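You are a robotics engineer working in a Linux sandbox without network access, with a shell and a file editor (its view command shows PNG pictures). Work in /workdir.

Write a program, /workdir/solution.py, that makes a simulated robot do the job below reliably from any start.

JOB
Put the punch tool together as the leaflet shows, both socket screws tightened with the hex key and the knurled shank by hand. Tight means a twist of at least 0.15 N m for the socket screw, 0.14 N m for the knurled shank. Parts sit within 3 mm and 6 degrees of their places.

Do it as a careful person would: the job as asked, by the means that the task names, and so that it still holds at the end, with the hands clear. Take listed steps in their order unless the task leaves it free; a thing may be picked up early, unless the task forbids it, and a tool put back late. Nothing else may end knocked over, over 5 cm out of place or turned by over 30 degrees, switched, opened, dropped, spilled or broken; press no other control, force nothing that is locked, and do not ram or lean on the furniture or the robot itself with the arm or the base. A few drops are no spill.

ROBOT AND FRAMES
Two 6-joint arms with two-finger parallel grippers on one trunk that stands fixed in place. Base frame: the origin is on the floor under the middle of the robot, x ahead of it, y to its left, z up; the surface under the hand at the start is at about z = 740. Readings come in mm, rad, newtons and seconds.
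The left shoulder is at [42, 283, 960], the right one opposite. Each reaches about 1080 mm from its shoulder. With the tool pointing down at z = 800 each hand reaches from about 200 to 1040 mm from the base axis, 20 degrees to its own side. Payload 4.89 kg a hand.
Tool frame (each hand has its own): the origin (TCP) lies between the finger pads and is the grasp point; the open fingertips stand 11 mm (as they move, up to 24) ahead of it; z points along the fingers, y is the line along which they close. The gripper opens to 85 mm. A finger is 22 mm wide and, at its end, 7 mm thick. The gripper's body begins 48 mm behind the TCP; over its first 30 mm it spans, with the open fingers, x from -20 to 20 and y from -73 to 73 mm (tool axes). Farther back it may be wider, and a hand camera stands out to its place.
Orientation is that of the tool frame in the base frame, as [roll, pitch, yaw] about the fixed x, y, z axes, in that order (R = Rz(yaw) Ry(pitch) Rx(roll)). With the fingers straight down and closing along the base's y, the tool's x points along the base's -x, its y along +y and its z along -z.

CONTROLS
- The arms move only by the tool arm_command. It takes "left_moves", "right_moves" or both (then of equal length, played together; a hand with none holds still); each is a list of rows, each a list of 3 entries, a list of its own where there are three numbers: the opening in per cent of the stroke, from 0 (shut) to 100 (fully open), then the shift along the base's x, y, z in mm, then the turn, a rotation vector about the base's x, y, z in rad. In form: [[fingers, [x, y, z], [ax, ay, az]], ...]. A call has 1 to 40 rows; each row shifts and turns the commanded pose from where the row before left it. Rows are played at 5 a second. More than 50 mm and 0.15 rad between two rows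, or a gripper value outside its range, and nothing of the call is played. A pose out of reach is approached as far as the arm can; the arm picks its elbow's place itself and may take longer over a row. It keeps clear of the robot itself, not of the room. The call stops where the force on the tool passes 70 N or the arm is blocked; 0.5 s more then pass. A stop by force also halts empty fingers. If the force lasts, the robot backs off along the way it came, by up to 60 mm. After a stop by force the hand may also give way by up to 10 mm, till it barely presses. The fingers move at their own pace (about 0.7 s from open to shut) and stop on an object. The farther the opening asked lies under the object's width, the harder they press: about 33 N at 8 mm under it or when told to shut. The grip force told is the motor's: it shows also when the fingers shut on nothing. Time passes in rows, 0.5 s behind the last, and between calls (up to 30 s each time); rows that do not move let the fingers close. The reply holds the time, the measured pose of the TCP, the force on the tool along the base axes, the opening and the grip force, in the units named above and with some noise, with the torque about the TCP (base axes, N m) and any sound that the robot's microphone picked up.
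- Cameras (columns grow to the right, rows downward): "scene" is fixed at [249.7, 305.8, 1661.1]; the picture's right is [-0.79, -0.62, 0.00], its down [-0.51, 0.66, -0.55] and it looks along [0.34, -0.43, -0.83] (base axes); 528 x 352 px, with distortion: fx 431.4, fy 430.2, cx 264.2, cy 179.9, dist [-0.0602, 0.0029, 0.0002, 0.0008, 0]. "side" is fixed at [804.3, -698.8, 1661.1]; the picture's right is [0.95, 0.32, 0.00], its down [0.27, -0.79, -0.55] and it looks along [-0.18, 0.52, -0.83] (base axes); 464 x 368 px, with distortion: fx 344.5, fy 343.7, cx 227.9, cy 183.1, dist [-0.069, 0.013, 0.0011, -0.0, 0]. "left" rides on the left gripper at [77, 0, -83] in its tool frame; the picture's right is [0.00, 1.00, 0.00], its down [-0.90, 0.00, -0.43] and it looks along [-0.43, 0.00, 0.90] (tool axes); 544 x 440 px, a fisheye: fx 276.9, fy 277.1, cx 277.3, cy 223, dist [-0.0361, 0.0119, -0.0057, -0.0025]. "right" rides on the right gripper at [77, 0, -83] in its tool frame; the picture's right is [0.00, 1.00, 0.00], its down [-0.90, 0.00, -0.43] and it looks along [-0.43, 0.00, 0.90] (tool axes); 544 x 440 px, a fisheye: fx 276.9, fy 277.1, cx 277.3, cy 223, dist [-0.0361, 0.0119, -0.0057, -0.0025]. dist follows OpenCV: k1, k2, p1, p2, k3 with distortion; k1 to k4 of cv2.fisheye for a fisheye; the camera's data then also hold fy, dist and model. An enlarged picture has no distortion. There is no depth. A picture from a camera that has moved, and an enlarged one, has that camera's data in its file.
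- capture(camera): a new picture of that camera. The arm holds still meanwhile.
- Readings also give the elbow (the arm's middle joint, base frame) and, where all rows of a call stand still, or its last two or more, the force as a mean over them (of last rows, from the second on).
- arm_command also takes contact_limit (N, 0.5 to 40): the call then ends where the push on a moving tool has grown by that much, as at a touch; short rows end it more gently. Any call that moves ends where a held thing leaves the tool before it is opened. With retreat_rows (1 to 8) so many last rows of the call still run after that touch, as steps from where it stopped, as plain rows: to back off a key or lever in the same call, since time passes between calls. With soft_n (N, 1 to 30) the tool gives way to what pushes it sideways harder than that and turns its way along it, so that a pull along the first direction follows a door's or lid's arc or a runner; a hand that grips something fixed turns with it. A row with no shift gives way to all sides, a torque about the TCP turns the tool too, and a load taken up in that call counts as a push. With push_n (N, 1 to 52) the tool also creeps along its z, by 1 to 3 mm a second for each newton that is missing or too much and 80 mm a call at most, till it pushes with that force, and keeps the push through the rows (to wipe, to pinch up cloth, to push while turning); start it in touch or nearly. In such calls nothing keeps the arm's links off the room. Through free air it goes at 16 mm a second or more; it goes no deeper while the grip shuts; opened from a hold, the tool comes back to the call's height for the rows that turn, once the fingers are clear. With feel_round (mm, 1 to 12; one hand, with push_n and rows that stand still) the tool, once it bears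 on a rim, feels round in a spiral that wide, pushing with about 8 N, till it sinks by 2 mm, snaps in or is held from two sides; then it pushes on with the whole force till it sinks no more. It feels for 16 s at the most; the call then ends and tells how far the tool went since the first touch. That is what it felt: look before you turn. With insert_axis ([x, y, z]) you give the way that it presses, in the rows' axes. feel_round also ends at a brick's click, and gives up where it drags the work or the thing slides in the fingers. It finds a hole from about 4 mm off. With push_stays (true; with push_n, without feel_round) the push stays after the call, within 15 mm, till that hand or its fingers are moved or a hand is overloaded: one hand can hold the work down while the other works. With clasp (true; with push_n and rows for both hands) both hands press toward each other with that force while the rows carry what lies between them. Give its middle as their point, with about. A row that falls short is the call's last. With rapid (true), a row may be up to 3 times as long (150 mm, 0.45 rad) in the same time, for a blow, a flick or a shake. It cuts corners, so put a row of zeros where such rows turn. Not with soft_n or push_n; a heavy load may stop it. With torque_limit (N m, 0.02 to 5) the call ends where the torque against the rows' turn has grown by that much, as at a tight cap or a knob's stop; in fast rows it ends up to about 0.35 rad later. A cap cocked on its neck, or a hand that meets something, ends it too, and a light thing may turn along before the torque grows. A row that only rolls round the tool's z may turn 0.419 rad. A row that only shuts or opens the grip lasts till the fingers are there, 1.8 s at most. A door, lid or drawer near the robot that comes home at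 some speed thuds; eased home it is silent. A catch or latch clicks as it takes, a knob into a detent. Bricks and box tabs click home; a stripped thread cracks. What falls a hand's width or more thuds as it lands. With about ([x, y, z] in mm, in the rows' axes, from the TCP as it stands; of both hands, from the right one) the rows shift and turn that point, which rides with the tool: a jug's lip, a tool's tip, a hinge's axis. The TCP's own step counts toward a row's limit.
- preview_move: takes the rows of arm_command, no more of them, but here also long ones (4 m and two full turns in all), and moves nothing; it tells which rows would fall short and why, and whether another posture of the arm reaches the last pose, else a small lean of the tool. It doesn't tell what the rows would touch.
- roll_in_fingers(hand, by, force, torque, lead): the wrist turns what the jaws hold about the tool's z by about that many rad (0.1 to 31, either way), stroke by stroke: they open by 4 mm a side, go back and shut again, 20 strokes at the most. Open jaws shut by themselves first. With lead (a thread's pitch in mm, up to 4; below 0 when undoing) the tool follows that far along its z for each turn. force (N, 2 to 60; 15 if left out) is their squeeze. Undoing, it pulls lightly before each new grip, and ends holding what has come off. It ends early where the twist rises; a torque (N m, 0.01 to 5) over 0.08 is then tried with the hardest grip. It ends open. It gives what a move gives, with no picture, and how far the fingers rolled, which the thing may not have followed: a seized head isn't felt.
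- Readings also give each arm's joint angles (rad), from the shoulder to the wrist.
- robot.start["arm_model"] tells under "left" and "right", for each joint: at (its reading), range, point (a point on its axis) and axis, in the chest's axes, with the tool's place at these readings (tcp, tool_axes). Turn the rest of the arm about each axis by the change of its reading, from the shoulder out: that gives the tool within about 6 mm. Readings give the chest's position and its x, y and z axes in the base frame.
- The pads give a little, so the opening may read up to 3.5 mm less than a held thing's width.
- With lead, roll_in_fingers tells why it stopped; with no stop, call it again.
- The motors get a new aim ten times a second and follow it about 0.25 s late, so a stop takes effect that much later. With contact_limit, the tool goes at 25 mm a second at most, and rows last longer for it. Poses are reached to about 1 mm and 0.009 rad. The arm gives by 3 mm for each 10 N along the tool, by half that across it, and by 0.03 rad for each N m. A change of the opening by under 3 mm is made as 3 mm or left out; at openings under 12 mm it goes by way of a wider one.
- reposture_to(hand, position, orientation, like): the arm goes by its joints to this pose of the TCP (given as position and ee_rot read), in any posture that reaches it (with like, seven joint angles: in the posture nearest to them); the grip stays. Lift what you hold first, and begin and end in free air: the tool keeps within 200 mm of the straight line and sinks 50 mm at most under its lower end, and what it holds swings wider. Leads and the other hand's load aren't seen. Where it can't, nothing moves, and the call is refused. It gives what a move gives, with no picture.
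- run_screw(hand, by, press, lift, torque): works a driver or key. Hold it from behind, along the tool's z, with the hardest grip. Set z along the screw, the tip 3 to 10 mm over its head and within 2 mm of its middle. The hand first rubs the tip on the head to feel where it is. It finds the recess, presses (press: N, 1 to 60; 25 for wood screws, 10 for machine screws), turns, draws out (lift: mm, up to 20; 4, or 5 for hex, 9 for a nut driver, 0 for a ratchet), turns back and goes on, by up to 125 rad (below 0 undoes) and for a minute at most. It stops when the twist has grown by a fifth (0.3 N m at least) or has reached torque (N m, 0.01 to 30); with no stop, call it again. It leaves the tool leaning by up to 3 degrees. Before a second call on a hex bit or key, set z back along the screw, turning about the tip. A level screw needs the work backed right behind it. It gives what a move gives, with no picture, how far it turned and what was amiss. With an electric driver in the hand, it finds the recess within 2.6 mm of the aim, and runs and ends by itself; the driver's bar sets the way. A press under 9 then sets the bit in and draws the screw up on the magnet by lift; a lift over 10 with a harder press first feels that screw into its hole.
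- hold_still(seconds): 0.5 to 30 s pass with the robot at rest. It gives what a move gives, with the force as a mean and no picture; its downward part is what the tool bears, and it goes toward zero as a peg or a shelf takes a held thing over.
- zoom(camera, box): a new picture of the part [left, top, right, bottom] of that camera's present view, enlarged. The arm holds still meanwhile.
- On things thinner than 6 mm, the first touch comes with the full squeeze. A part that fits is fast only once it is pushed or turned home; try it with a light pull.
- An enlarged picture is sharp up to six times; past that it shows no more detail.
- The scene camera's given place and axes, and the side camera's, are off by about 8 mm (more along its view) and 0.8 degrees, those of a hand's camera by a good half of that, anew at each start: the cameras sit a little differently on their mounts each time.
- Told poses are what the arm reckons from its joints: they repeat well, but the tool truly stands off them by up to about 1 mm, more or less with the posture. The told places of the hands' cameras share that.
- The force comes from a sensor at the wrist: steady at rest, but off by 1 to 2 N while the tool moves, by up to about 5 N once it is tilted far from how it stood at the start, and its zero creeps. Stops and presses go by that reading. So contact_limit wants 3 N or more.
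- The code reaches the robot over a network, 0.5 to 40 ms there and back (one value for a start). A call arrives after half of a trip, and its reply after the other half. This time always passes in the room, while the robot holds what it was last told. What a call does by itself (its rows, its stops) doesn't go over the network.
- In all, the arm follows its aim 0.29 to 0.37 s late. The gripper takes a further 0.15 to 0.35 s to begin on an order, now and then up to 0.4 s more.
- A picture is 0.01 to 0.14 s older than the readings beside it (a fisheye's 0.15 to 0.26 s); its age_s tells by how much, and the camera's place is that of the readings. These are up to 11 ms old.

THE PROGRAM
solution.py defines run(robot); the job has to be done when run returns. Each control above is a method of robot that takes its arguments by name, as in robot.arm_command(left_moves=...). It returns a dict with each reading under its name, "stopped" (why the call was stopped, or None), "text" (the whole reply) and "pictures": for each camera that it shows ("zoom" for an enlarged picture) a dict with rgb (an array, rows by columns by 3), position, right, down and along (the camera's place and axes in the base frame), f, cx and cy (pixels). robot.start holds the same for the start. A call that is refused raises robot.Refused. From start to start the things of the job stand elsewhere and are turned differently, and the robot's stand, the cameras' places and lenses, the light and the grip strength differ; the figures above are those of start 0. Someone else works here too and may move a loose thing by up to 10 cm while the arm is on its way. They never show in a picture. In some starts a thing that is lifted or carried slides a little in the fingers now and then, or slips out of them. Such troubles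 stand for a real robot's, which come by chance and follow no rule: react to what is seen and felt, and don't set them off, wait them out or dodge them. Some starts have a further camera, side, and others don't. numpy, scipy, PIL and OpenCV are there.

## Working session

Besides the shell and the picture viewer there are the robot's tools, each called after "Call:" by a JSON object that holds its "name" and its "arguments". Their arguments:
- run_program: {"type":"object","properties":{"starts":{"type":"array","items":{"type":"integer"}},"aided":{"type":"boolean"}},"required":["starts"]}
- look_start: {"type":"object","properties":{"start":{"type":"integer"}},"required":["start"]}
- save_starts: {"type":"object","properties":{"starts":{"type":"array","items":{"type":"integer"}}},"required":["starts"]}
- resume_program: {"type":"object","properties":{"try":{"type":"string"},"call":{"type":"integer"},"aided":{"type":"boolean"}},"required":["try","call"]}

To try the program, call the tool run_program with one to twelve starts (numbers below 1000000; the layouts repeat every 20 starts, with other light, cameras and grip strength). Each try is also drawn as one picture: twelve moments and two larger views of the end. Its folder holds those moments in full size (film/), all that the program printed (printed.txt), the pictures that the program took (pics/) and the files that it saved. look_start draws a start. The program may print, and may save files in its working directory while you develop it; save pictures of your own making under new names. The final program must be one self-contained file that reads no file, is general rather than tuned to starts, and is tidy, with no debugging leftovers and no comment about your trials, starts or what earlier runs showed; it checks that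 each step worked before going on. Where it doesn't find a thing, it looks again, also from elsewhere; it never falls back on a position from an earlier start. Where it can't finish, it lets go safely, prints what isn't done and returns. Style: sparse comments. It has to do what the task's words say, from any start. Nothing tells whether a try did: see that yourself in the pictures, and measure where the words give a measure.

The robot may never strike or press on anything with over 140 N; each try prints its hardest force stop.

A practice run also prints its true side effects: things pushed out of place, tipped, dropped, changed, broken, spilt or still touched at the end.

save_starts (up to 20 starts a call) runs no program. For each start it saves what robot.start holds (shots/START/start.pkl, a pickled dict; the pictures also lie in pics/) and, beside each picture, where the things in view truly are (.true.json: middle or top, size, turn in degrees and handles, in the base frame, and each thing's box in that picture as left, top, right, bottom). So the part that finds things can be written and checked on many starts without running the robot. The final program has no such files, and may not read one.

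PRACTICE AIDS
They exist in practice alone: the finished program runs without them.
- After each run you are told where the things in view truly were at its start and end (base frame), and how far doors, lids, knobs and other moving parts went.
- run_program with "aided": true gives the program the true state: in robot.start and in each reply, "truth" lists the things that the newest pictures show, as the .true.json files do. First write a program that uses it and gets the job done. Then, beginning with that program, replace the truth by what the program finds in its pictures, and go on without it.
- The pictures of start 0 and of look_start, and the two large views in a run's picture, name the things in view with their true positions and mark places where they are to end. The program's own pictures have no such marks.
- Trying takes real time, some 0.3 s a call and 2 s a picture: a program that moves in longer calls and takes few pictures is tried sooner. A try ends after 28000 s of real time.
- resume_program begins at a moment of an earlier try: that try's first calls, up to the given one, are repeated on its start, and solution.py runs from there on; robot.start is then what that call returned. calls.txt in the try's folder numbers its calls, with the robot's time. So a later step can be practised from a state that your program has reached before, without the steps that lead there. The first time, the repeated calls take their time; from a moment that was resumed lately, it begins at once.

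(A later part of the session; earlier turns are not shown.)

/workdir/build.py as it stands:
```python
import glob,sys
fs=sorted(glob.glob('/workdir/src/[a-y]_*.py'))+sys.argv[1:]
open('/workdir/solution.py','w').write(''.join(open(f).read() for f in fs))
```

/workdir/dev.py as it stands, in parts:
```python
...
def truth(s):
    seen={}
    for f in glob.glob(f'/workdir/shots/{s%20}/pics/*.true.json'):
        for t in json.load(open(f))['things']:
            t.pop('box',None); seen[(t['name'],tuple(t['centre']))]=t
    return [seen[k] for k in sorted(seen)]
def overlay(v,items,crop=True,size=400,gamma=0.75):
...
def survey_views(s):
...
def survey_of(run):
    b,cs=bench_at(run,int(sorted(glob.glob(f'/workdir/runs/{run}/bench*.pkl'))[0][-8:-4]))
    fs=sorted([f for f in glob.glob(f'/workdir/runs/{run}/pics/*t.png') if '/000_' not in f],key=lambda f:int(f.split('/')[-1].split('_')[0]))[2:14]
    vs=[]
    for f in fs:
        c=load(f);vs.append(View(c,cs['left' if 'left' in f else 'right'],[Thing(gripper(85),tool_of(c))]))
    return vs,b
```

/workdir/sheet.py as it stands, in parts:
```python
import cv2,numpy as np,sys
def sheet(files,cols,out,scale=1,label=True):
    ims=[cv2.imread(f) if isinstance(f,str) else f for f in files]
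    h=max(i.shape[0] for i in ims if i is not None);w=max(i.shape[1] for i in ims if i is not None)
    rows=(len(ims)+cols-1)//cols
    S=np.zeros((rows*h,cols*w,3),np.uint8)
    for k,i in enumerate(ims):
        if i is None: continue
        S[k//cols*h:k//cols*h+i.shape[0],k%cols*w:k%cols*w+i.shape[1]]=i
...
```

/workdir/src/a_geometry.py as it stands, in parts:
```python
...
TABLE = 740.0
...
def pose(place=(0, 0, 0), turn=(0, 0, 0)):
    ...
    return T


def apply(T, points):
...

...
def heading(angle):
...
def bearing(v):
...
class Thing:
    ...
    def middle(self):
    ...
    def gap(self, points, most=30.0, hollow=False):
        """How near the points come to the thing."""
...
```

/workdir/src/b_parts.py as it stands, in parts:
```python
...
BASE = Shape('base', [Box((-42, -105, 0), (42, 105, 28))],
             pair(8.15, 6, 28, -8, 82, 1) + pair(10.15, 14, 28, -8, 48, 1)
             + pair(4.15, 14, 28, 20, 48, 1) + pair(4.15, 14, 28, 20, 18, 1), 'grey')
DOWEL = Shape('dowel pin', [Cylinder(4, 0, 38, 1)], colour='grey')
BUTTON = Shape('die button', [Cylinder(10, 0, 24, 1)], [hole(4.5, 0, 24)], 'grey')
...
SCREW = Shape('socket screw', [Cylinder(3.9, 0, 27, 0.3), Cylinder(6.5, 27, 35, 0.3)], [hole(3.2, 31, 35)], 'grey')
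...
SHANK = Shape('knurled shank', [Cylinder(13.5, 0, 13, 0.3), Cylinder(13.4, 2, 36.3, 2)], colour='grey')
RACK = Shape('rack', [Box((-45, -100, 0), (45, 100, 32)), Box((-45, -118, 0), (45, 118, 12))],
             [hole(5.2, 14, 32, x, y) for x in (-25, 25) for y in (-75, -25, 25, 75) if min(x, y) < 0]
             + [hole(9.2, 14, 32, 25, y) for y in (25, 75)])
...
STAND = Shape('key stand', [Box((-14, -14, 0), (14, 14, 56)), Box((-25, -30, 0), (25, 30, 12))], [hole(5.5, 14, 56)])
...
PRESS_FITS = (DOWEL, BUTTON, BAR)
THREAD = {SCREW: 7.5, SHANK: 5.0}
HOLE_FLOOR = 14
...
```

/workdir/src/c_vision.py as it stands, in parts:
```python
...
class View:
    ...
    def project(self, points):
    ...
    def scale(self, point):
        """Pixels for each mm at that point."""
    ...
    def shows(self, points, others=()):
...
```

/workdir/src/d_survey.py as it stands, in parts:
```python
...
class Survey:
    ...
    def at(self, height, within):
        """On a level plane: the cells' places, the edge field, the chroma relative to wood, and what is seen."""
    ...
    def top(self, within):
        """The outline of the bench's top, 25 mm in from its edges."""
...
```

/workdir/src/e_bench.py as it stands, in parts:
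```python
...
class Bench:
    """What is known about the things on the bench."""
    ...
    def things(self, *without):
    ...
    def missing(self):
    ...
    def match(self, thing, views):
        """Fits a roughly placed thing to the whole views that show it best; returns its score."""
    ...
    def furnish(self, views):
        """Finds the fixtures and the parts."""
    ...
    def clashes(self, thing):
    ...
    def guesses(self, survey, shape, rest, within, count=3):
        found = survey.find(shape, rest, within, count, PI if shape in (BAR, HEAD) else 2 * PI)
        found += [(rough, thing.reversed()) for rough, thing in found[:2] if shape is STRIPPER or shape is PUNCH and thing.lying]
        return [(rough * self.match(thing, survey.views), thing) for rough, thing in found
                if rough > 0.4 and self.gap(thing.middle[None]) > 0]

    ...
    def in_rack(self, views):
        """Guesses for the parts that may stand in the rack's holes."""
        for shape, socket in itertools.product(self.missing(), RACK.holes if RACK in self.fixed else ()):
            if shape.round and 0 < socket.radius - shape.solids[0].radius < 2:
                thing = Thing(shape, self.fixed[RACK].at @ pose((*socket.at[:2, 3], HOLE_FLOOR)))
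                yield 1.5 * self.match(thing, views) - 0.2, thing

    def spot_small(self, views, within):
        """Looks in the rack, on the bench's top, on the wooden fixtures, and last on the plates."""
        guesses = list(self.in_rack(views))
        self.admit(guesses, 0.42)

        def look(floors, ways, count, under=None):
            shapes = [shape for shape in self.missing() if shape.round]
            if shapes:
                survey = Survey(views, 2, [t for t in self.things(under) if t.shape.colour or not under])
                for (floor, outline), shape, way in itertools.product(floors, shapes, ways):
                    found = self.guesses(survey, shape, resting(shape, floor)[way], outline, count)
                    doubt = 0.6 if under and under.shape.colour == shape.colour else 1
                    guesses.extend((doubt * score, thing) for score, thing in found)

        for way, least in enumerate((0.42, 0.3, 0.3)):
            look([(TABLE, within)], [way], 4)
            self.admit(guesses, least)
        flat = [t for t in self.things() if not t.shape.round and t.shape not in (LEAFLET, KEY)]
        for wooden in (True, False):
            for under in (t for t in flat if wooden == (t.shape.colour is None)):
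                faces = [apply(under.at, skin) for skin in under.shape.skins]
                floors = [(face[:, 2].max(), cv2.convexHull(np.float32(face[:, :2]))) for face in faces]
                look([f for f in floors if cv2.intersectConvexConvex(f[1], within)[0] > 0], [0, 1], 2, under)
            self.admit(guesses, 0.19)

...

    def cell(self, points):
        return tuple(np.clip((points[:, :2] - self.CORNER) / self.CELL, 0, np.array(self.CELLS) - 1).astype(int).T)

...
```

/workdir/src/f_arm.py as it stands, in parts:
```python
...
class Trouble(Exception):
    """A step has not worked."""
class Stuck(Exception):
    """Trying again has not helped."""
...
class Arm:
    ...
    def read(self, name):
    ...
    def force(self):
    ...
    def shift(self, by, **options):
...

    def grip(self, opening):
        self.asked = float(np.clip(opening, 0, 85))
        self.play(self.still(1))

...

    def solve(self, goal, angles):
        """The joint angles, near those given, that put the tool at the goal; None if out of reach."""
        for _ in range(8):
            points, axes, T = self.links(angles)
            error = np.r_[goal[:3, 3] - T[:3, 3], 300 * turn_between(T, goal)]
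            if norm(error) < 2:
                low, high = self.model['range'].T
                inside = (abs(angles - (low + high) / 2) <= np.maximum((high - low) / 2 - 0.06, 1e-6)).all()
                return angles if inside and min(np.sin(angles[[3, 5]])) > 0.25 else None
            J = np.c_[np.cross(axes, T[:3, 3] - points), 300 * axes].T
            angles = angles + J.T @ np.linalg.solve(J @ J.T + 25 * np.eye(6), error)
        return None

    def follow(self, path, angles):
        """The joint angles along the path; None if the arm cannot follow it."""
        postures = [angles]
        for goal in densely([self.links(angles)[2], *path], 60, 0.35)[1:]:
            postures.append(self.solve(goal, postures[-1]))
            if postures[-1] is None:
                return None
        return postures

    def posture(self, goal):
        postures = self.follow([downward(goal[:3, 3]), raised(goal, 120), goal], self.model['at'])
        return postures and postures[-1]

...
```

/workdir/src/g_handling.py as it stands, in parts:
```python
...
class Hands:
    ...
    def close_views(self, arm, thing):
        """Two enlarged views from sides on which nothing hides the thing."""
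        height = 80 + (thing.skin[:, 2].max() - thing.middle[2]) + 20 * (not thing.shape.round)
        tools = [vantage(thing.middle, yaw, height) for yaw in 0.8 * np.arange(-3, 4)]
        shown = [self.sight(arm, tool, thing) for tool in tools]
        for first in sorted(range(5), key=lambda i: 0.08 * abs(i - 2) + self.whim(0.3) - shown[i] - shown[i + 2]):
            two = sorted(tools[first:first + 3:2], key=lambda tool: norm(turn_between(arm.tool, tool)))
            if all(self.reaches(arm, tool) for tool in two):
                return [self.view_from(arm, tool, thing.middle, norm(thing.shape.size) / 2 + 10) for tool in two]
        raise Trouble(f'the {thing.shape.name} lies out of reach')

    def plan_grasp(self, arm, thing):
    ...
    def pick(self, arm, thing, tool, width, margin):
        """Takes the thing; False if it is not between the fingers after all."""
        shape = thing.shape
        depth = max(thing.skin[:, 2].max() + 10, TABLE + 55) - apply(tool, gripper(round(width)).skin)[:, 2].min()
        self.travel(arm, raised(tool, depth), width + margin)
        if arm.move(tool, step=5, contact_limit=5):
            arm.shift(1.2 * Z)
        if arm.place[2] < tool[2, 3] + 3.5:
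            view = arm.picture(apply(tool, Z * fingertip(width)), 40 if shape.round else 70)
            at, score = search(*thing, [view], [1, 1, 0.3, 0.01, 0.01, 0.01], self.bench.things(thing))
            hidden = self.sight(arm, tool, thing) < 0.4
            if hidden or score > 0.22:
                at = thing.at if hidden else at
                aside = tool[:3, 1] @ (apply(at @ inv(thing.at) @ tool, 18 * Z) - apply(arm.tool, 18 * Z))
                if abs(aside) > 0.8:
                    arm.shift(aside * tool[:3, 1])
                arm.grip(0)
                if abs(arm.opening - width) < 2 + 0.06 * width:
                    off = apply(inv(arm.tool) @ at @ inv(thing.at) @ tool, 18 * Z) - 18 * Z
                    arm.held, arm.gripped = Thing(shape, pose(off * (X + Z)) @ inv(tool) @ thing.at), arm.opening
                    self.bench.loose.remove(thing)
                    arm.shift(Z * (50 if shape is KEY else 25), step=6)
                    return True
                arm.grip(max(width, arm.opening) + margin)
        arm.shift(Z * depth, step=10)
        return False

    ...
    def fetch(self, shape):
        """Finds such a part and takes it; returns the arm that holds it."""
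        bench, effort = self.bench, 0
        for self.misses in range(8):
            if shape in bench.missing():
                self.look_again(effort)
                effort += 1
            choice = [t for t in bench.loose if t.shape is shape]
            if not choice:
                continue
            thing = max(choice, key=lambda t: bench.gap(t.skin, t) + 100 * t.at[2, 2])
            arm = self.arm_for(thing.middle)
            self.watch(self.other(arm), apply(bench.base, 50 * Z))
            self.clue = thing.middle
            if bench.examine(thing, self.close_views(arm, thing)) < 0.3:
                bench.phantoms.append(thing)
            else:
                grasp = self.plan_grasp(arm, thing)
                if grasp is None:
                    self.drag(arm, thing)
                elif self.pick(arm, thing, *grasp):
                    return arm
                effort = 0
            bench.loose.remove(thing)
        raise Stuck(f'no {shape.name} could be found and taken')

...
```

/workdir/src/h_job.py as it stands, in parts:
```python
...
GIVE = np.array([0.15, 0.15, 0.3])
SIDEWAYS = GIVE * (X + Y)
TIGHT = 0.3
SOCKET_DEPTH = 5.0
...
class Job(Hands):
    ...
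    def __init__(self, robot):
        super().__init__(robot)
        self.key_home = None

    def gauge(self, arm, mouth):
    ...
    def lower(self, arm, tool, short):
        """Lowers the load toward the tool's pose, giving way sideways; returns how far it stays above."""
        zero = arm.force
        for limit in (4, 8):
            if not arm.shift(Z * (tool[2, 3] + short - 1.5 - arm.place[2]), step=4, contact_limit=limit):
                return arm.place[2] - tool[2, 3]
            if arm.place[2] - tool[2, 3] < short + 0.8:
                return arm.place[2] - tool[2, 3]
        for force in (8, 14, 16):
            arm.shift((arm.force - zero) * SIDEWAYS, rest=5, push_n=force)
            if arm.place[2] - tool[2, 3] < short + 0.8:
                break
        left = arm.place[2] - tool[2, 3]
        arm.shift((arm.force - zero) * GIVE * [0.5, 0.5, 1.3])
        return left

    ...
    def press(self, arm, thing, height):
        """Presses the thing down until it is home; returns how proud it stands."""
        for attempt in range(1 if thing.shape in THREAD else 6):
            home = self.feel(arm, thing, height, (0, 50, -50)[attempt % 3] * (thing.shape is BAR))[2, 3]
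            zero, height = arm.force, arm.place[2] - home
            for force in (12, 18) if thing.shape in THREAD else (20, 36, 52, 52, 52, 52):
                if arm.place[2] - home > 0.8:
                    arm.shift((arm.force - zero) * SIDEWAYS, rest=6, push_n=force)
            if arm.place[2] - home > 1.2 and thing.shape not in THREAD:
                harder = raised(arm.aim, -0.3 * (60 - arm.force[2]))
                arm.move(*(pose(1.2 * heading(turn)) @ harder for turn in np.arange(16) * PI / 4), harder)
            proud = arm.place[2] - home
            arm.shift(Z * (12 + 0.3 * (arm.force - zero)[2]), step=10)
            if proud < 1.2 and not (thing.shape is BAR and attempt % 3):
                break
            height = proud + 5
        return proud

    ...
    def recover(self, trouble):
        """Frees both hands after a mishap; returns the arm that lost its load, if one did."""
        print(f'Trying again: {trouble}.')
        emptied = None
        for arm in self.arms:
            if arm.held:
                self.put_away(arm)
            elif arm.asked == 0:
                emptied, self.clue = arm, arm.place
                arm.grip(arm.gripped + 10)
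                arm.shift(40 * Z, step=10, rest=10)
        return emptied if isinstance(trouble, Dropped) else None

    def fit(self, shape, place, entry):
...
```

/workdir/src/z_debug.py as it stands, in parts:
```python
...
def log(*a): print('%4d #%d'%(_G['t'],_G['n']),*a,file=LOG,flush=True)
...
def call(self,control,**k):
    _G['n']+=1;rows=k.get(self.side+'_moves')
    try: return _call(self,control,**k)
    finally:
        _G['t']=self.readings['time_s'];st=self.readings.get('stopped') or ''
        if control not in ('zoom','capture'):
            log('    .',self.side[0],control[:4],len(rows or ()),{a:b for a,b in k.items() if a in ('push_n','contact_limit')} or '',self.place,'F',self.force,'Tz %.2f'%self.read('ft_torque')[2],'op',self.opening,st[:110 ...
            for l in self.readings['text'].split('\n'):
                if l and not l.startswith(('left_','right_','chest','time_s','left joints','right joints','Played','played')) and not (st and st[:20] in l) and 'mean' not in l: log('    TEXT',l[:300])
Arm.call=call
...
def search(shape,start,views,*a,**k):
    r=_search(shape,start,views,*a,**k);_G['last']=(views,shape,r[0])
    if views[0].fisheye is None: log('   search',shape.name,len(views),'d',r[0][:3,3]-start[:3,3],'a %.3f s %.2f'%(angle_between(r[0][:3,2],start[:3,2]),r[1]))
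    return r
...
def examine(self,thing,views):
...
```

View /tmp/s.png

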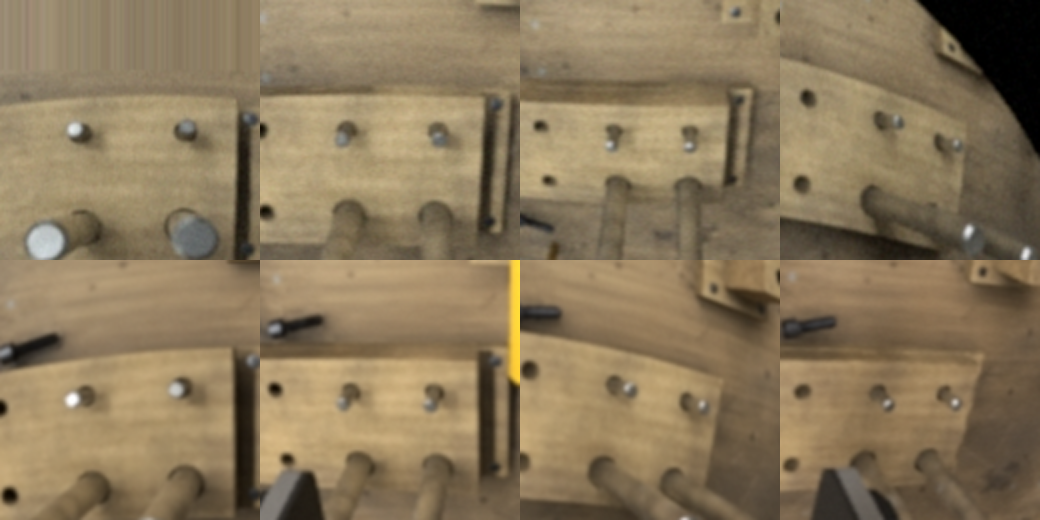

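```bash
cd /workdir && cat > t14.py <<'EOF'
from dev import *
vs,b=survey_of('021_start41');print(b.top.reshape(-1,2).max(0),b.top.reshape(-1,2).min(0))
b.loose=[t for t in b.loose if not t.shape.round]
print([(t.shape.name[-3:],int(t.at[0,3]),int(t.at[1,3]),round(float(s),2)) for s,t in b.in_rack(vs) if .08<s<.25])
p=b.fixed[RACK].middle
sheet([cv2.resize(cv2.getRectSubPix(v.rgb[:,:,::-1].copy(),(330,260),tuple(v.project(p))),None,fx=1.5,fy=1.5) for v in (vs[7],vs[8])],2,'/tmp/s.png')
EOF
python3 t14.py
```

```text
[1020.  622.] [ 249. -764.]
[('pin', 663, 135, 0.15), ('rew', 663, 237, 0.21), ('rew', 714, 135, 0.08), ('nch', 665, 136, 0.08)]
```

View /tmp/s.png

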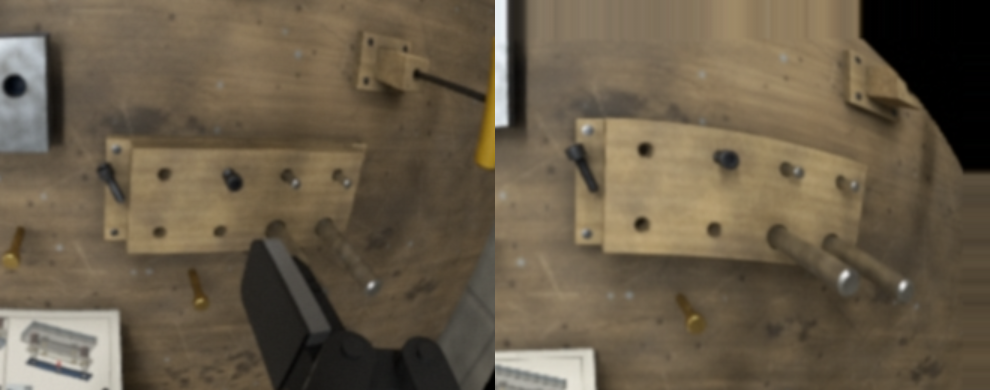

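```bash
cd /workdir && cat > strokes.py <<'EOF'
import sys,re,glob,numpy as np
for d in sorted(sum([glob.glob(f'/workdir/runs/{a}*') for a in sys.argv[1:]],[])):
    o=[];z=None
    for l in open(d+'/log.txt'):
        t=re.sub(' +',' ',l).replace('[ ','[')
        if 'gauge <hex' in t: h=[float(x) for x in re.search(r'\[(.*?)\]',t)[1].split()]
        if "push_n" in t: z=float(re.search(r'\[(.*?)\]',t)[1].split()[2])
        if ' stroke ' in t: o.append('(%.0f,%.0f)%.1f%s'%(h[0],h[1],z-np.linalg.norm(h)-790,' T' if 'True' in t else ''))
        if ' pick ' in t and 'hex' in t: o.append('PICK')
    if o: print(d.split('start')[1],*o)
EOF
python3 strokes.py 021
```

```text
40 PICK (2,-1)7.1 (3,-2)6.9 (4,-3)10.4 (4,-3)5.9 (4,-3)8.3 (6,-4)3.9 (7,-4)2.9 (7,-6)2.3 (8,-6)1.2 T
46 PICK (0,4)7.6 (1,5)6.0 (2,5)5.2 (4,5)3.9 (5,5)3.7 (6,6)3.2 (8,6)1.6 (9,7)1.0 (11,6)0.0 T (13,7)7.1 (14,8)6.6 (15,8)5.5 (16,8)4.4 (17,9)3.9 (18,10)2.8 (19,12)1.9 (20,13)0.8 (21,14)1.0 T
51 PICK (-0,-4)7.1 (-2,-14)6.4 (-4,-14)4.8 (-6,-15)10.1 (-5,-21)9.7 (-5,-20)4.3 (-9,-22)9.3 (-8,-22)3.8 (-10,-26)8.4 (-10,-26)3.8 (-11,-27)2.6 (-12,-28)1.4
57 PICK (2,0)5.6 (1,-2)11.8 (1,-1)5.6 (0,-1)4.9 (-0,-3)4.6 (-1,-4)3.0 (-1,-5)1.2 (-2,-6)0.6 (-3,-7)0.2 T (-4,-10)6.7 (-4,-11)5.4 (-4,-13)9.8 (-4,-13)4.6 (-4,-15)3.1 (-6,-15)2.3 (-6,-17)1.1 (-7,-17)0.3 (-8,-19)-0.0 T
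```

```bash
cd /workdir && cat > ed.py <<'EOF'
def edit(p,*pairs):
    p=[f for f in __import__('glob').glob(f'/workdir/src/{p}_*.py')][0];s=open(p).read()
    for a,b in zip(pairs[::2],pairs[1::2]):
        assert s.count(a)==1,(p,s.count(a),a)
        s=s.replace(a,b)
    open(p,'w').write(s)
EOF
python3 - <<'EOF'
from ed import edit
edit('f',"""                low, high = self.model['range'].T
                inside = (abs(angles - (low + high) / 2) <= np.maximum((high - low) / 2 - 0.06, 1e-6)).all()
""","""                low, high = self.model['range'].T
                inside = ((np.minimum(angles - low, high - angles) > spare) | (low == high)).all()
""",
"def solve(self, goal, angles):","def solve(self, goal, angles, spare):",
"""return angles if inside and min(np.sin(angles[[3, 5]])) > 0.25 else None""","""return angles if inside and min(np.sin(angles[[3, 5]])) > 0.15 + spare else None""",
"def follow(self, path, angles):","def follow(self, path, angles, spare=-0.02):",
"self.solve(goal, postures[-1]))","self.solve(goal, postures[-1], spare))",
"goal], self.model['at'])","goal], self.model['at'], 0.1)",
'''    def grip(self, opening):''','''    def bear(self, force, zero):
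        """Pushes down with that force. The arm bends outward under it, which would jam a tight fit."""
        felt, outward = self.force - zero, heading(bearing(self.place - apply(self.chest, self.model['point'][0])))
        aside = 0.22 * felt * (X + Y) - 0.07 * (force - felt[2]) * outward
        self.shift(aside, step=0.6, rest=5, push_n=force, insert_axis=[0, 0, -1])

    def grip(self, opening):''')
edit('h',"arm.shift((arm.force - zero) * SIDEWAYS, rest=5, push_n=force)","arm.bear(force, zero)",
"arm.shift((arm.force - zero) * SIDEWAYS, rest=6, push_n=force)","arm.bear(force, zero)",
"SIDEWAYS = GIVE * (X + Y)\n","",
"(20, 36, 52, 52, 52, 52)","(20, 30, 38, 45, 52, 52, 52)",
"        self.key_home = None\n","        self.key_home, self.patience = None, 16\n",
"""        print(f'Trying again: {trouble}.')
""","""        self.patience -= 1
        if self.patience < 0:
            raise Stuck(trouble)
        print(f'Trying again: {trouble}.')
""")
edit('b',"THREAD = {","LOOKALIKES = {DOWEL: SCREW, SCREW: DOWEL, BUTTON: SHANK}\nTHREAD = {")
edit('e',"yield 1.5 * self.match(thing, views) - 0.2, thing","yield 1.5 * self.match(thing, views) - 0.06 * (shape is not SCREW), thing",
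"if rough > 0.4 and self.gap(thing.middle[None]) > 0]","if rough > 0.4 and norm(thing.middle[:2]) < 1010 and self.gap(thing.middle[None]) > 0]",
"""        for way, least in enumerate((0.42, 0.3, 0.3)):
            look([(TABLE, within)], [way], 4)
            self.admit(guesses, least)
""","""        for way in range(3):
            look([(TABLE, within)], [way], 4)
            self.admit(guesses, 0.42)
""",
'''    def cell(self, points):''','''    def identify(self, thing, views):
        """Whether the thing is what it was taken for. If not, it is renamed or forgotten."""
        alike = LOOKALIKES.get(thing.shape)
        rival = alike and Thing(alike, thing.axes @ pose(-alike.middle))
        score = self.examine(thing, views)
        if rival and score < 0.48 and self.examine(rival, views) > max(score + 0.04, 0.38):
            self.loose = [t for t in self.loose if t.shape is not alike and t is not thing]
            self.loose += [rival] * (alike in self.missing())
        elif score < 0.3:
            self.loose.remove(thing)
        else:
            return True
        self.phantoms.append(thing)
        return False

    def cell(self, points):''')
edit('g',"""            if bench.examine(thing, self.close_views(arm, thing)) < 0.3:
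                bench.phantoms.append(thing)
            else:
""","""            if bench.identify(thing, self.close_views(arm, thing)):
""",
"""                effort = 0
            bench.loose.remove(thing)
""","""                bench.loose.remove(thing)
                effort = 0
""",
"        raise Trouble(f'the {thing.shape.name} lies out of reach')\n","        return []\n")
edit('z',"if views[0].fisheye is None:","if views and views[0].fisheye is None:","    ims=[]\n","    ims=[]\n    if not views: return\n","'Played',","'stops so far','Played',")
EOF
cat > t9.py <<'EOF'
from dev import *
_admit=Bench.admit;G={}
def admit(self,guesses,least):
    _admit(self,guesses,least)
    for s,t in guesses: G[t]=s
Bench.admit=admit
for a in sys.argv[1:]:
    G.clear()
    if '_' in a: vs,b0=survey_of(a);B=b0.base;s=int(a.split('start')[1])
    else: s=int(a);vs,B=survey_views(s)
    t=time.time();b=Bench();b.fixed[BASE]=Thing(BASE,B);b.furnish(vs)
    tr=truth(s);o=[]
    for x in tr:
        d=min([norm(np.array(x['centre'])-th.middle) for th in b.loose if x['name']==th.shape.name]+[999])
        if d>4: o.append('%s %.0f'%(x['name'],d))
    weak=sorted((round(float(G[t]),2),t.shape.name[-5:]) for t in b.loose)[:2]
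    ph=sorted(((round(float(g),2),t.shape.name[-5:]) for t,g in G.items() if t not in b.loose and not b.clashes(t)),reverse=True)[:1]
    print(s,round(time.time()-t),'missing',[m.name for m in b.missing()],'off',o,[(v.at[:2,3]-B[:2,3]).round().tolist() for k,v in b.fixed.items() if k is STAND],'weak',weak,'phantom',ph,flush=True)
    pickle.dump(([(t.shape.name,t.at) for t in b.fixed.values()],[(t.shape.name,t.at) for t in b.loose],b.top),open(f'/tmp/bench{s}.pkl','wb'))
EOF
cat > b9.sh <<'EOF'
export OMP_NUM_THREADS=1 OPENBLAS_NUM_THREADS=1; echo "$@" | xargs -n 3 -P 2 python3 t9.py 2>&1 | sed 's/np.float64//g; s/\.0\b//g' | tr -d "',"
EOF
sh b9.sh 021_start40 021_start41 021_start44 021_start51 021_start57 021_start59 22 25 27 28 33 35 36
```

```text
51 27 missing [] off [] [[-38 389]] weak [(0.32 shank) (0.42 screw)] phantom [(0.29 screw)]
40 29 missing [] off [socket screw 39] [[-39 389]] weak [(0.3 screw) (0.34 shank)] phantom [(0.32 l pin)]
57 24 missing [] off [] [[-38 390]] weak [(0.31 shank) (0.44 screw)] phantom [(0.41 screw)]
41 26 missing [] off [] [[-39 389]] weak [(0.32 shank) (0.45 screw)] phantom [(0.29 l pin)]
44 24 missing [] off [] [[-39 389]] weak [(0.29 shank) (0.53 screw)] phantom [(0.37 screw)]
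59 35 missing [] off [] [[-36 389]] weak [(0.32 shank) (0.33 screw)] phantom [(0.3 screw)]
22 30 missing [] off [socket screw 83] [[-38 389]] weak [(0.27 shank) (0.36 screw)] phantom [(0.34 l pin)]
28 25 missing [] off [] [[-38 389]] weak [(0.33 shank) (0.44 screw)] phantom [(0.41 screw)]
25 23 missing [] off [] [[-38 389]] weak [(0.4 shank) (0.57 screw)] phantom [(0.41 screw)]
33 21 missing [] off [] [[-38 389]] weak [(0.37 shank) (0.6 illar)] phantom [(0.32 screw)]
35 23 missing [] off [] [[-38 389]] weak [(0.35 shank) (0.57 screw)] phantom [(0.42 screw)]
27 26 missing [] off [] [[-37 389]] weak [(0.38 shank) (0.59  bush)] phantom [(0.4 screw)]
36 27 missing [] off [] [[-36 379]] weak [(0.38 shank) (0.52 screw)] phantom [(0.35 screw)]
```

```bash
cd /workdir && cat > t15.py <<'EOF'
from dev import *
_admit=Bench.admit;G={}
def admit(self,guesses,least):
    _admit(self,guesses,least)
    for s,t in guesses: G[t]=s
Bench.admit=admit
for a in sys.argv[1:]:
    G.clear()
    if '_' in a: vs,b0=survey_of(a);B=b0.base;s=int(a.split('start')[1])
    else: s=int(a);vs,B=survey_views(s)
    b=Bench();b.fixed[BASE]=Thing(BASE,B);b.furnish(vs)
    ims=[];seen=[]
    for t,g in sorted(G.items(),key=lambda x:-x[1]):
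        if t.shape is SCREW and all(norm(t.middle-m)>12 for m in seen) and (t in b.loose or not b.clashes(t)) and len(ims)<8:
            seen.append(t.middle);v=max(vs,key=lambda v:v.shows(t.dots,b.things(t)).mean()*v.scale(t.middle))
            im=overlay(v,[t],size=140);cv2.putText(im,'%d %.2f'%(s,g),(2,14),0,.5,(0,255,255));ims.append(im)
    sheet(ims,8,f'/tmp/ph{s}.png')
EOF
export OMP_NUM_THREADS=1 OPENBLAS_NUM_THREADS=1; echo 021_start40 22 021_start57 35 021_start59 28 | xargs -n 3 -P 2 python3 t15.py; python3 -c "
from sheet import *
sheet([f'/tmp/ph{s}.png' for s in (40,22,57,35,59,28)],1,'/tmp/s.png',label=False)"
```

```text
(no output)
```

View /tmp/s.png

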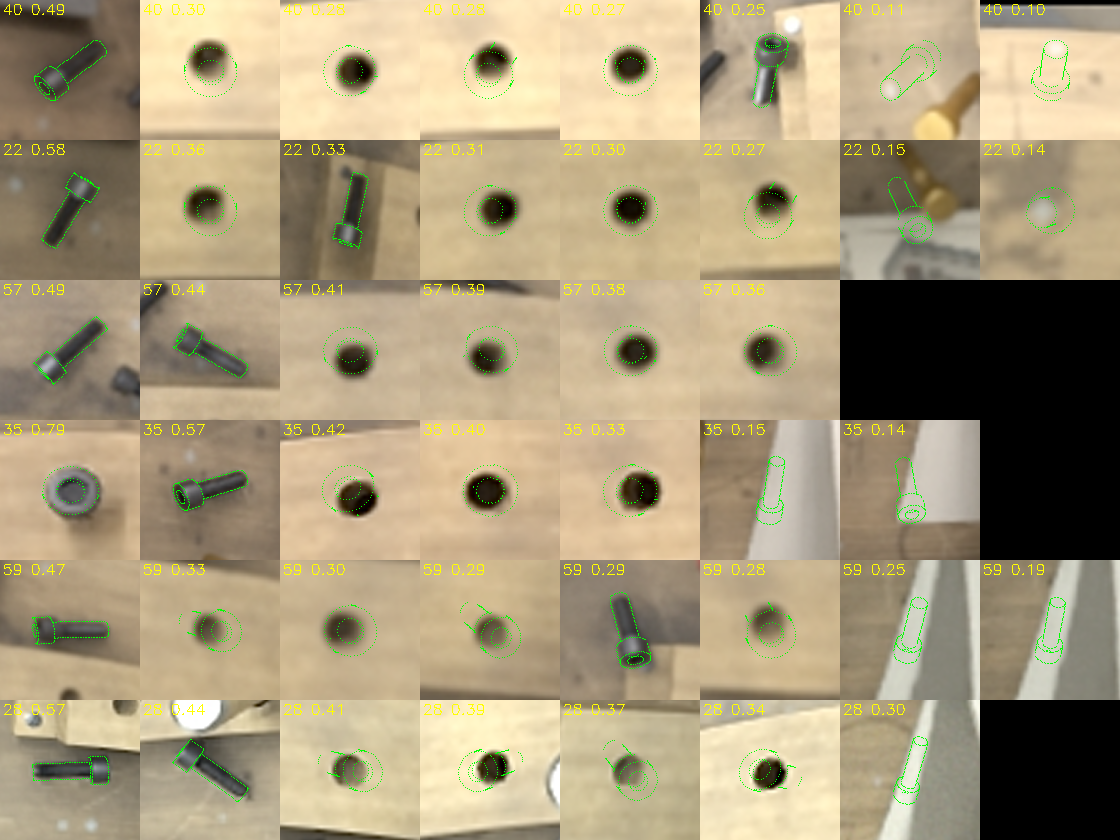

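```bash
cd /workdir && python3 - <<'EOF'
from ed import edit
edit('e',"yield 1.5 * self.match(thing, views) - 0.06 * (shape is not SCREW), thing","yield 1.5 * self.match(thing, views) - 0.22, thing",
"""        guesses = list(self.in_rack(views))
        self.admit(guesses, 0.42)""","""        guesses = list(self.in_rack(views))
        self.admit(guesses, 0.29)""")
EOF
sh b9.sh 021_start40 021_start41 021_start44 021_start59 22 35; python3 build.py src/z_debug.py
```

```text
40 28 missing [] off [] [[-39 389]] weak [(0.25 screw) (0.34 shank)] phantom [(0.21 punch)]
59 34 missing [] off [] [[-36 389]] weak [(0.29 screw) (0.32 shank)] phantom [(0.25 screw)]
41 25 missing [] off [] [[-39 389]] weak [(0.32 shank) (0.37 illar)] phantom [(0.26 screw)]
22 28 missing [] off [] [[-38 389]] weak [(0.27 shank) (0.33 screw)] phantom [(0.19 plate)]
44 23 missing [] off [] [[-39 389]] weak [(0.29 shank) (0.39 illar)] phantom [(0.21 plate)]
35 22 missing [] off [] [[-38 389]] weak [(0.35 shank) (0.52 l pin)] phantom [(0.32 punch)]
```

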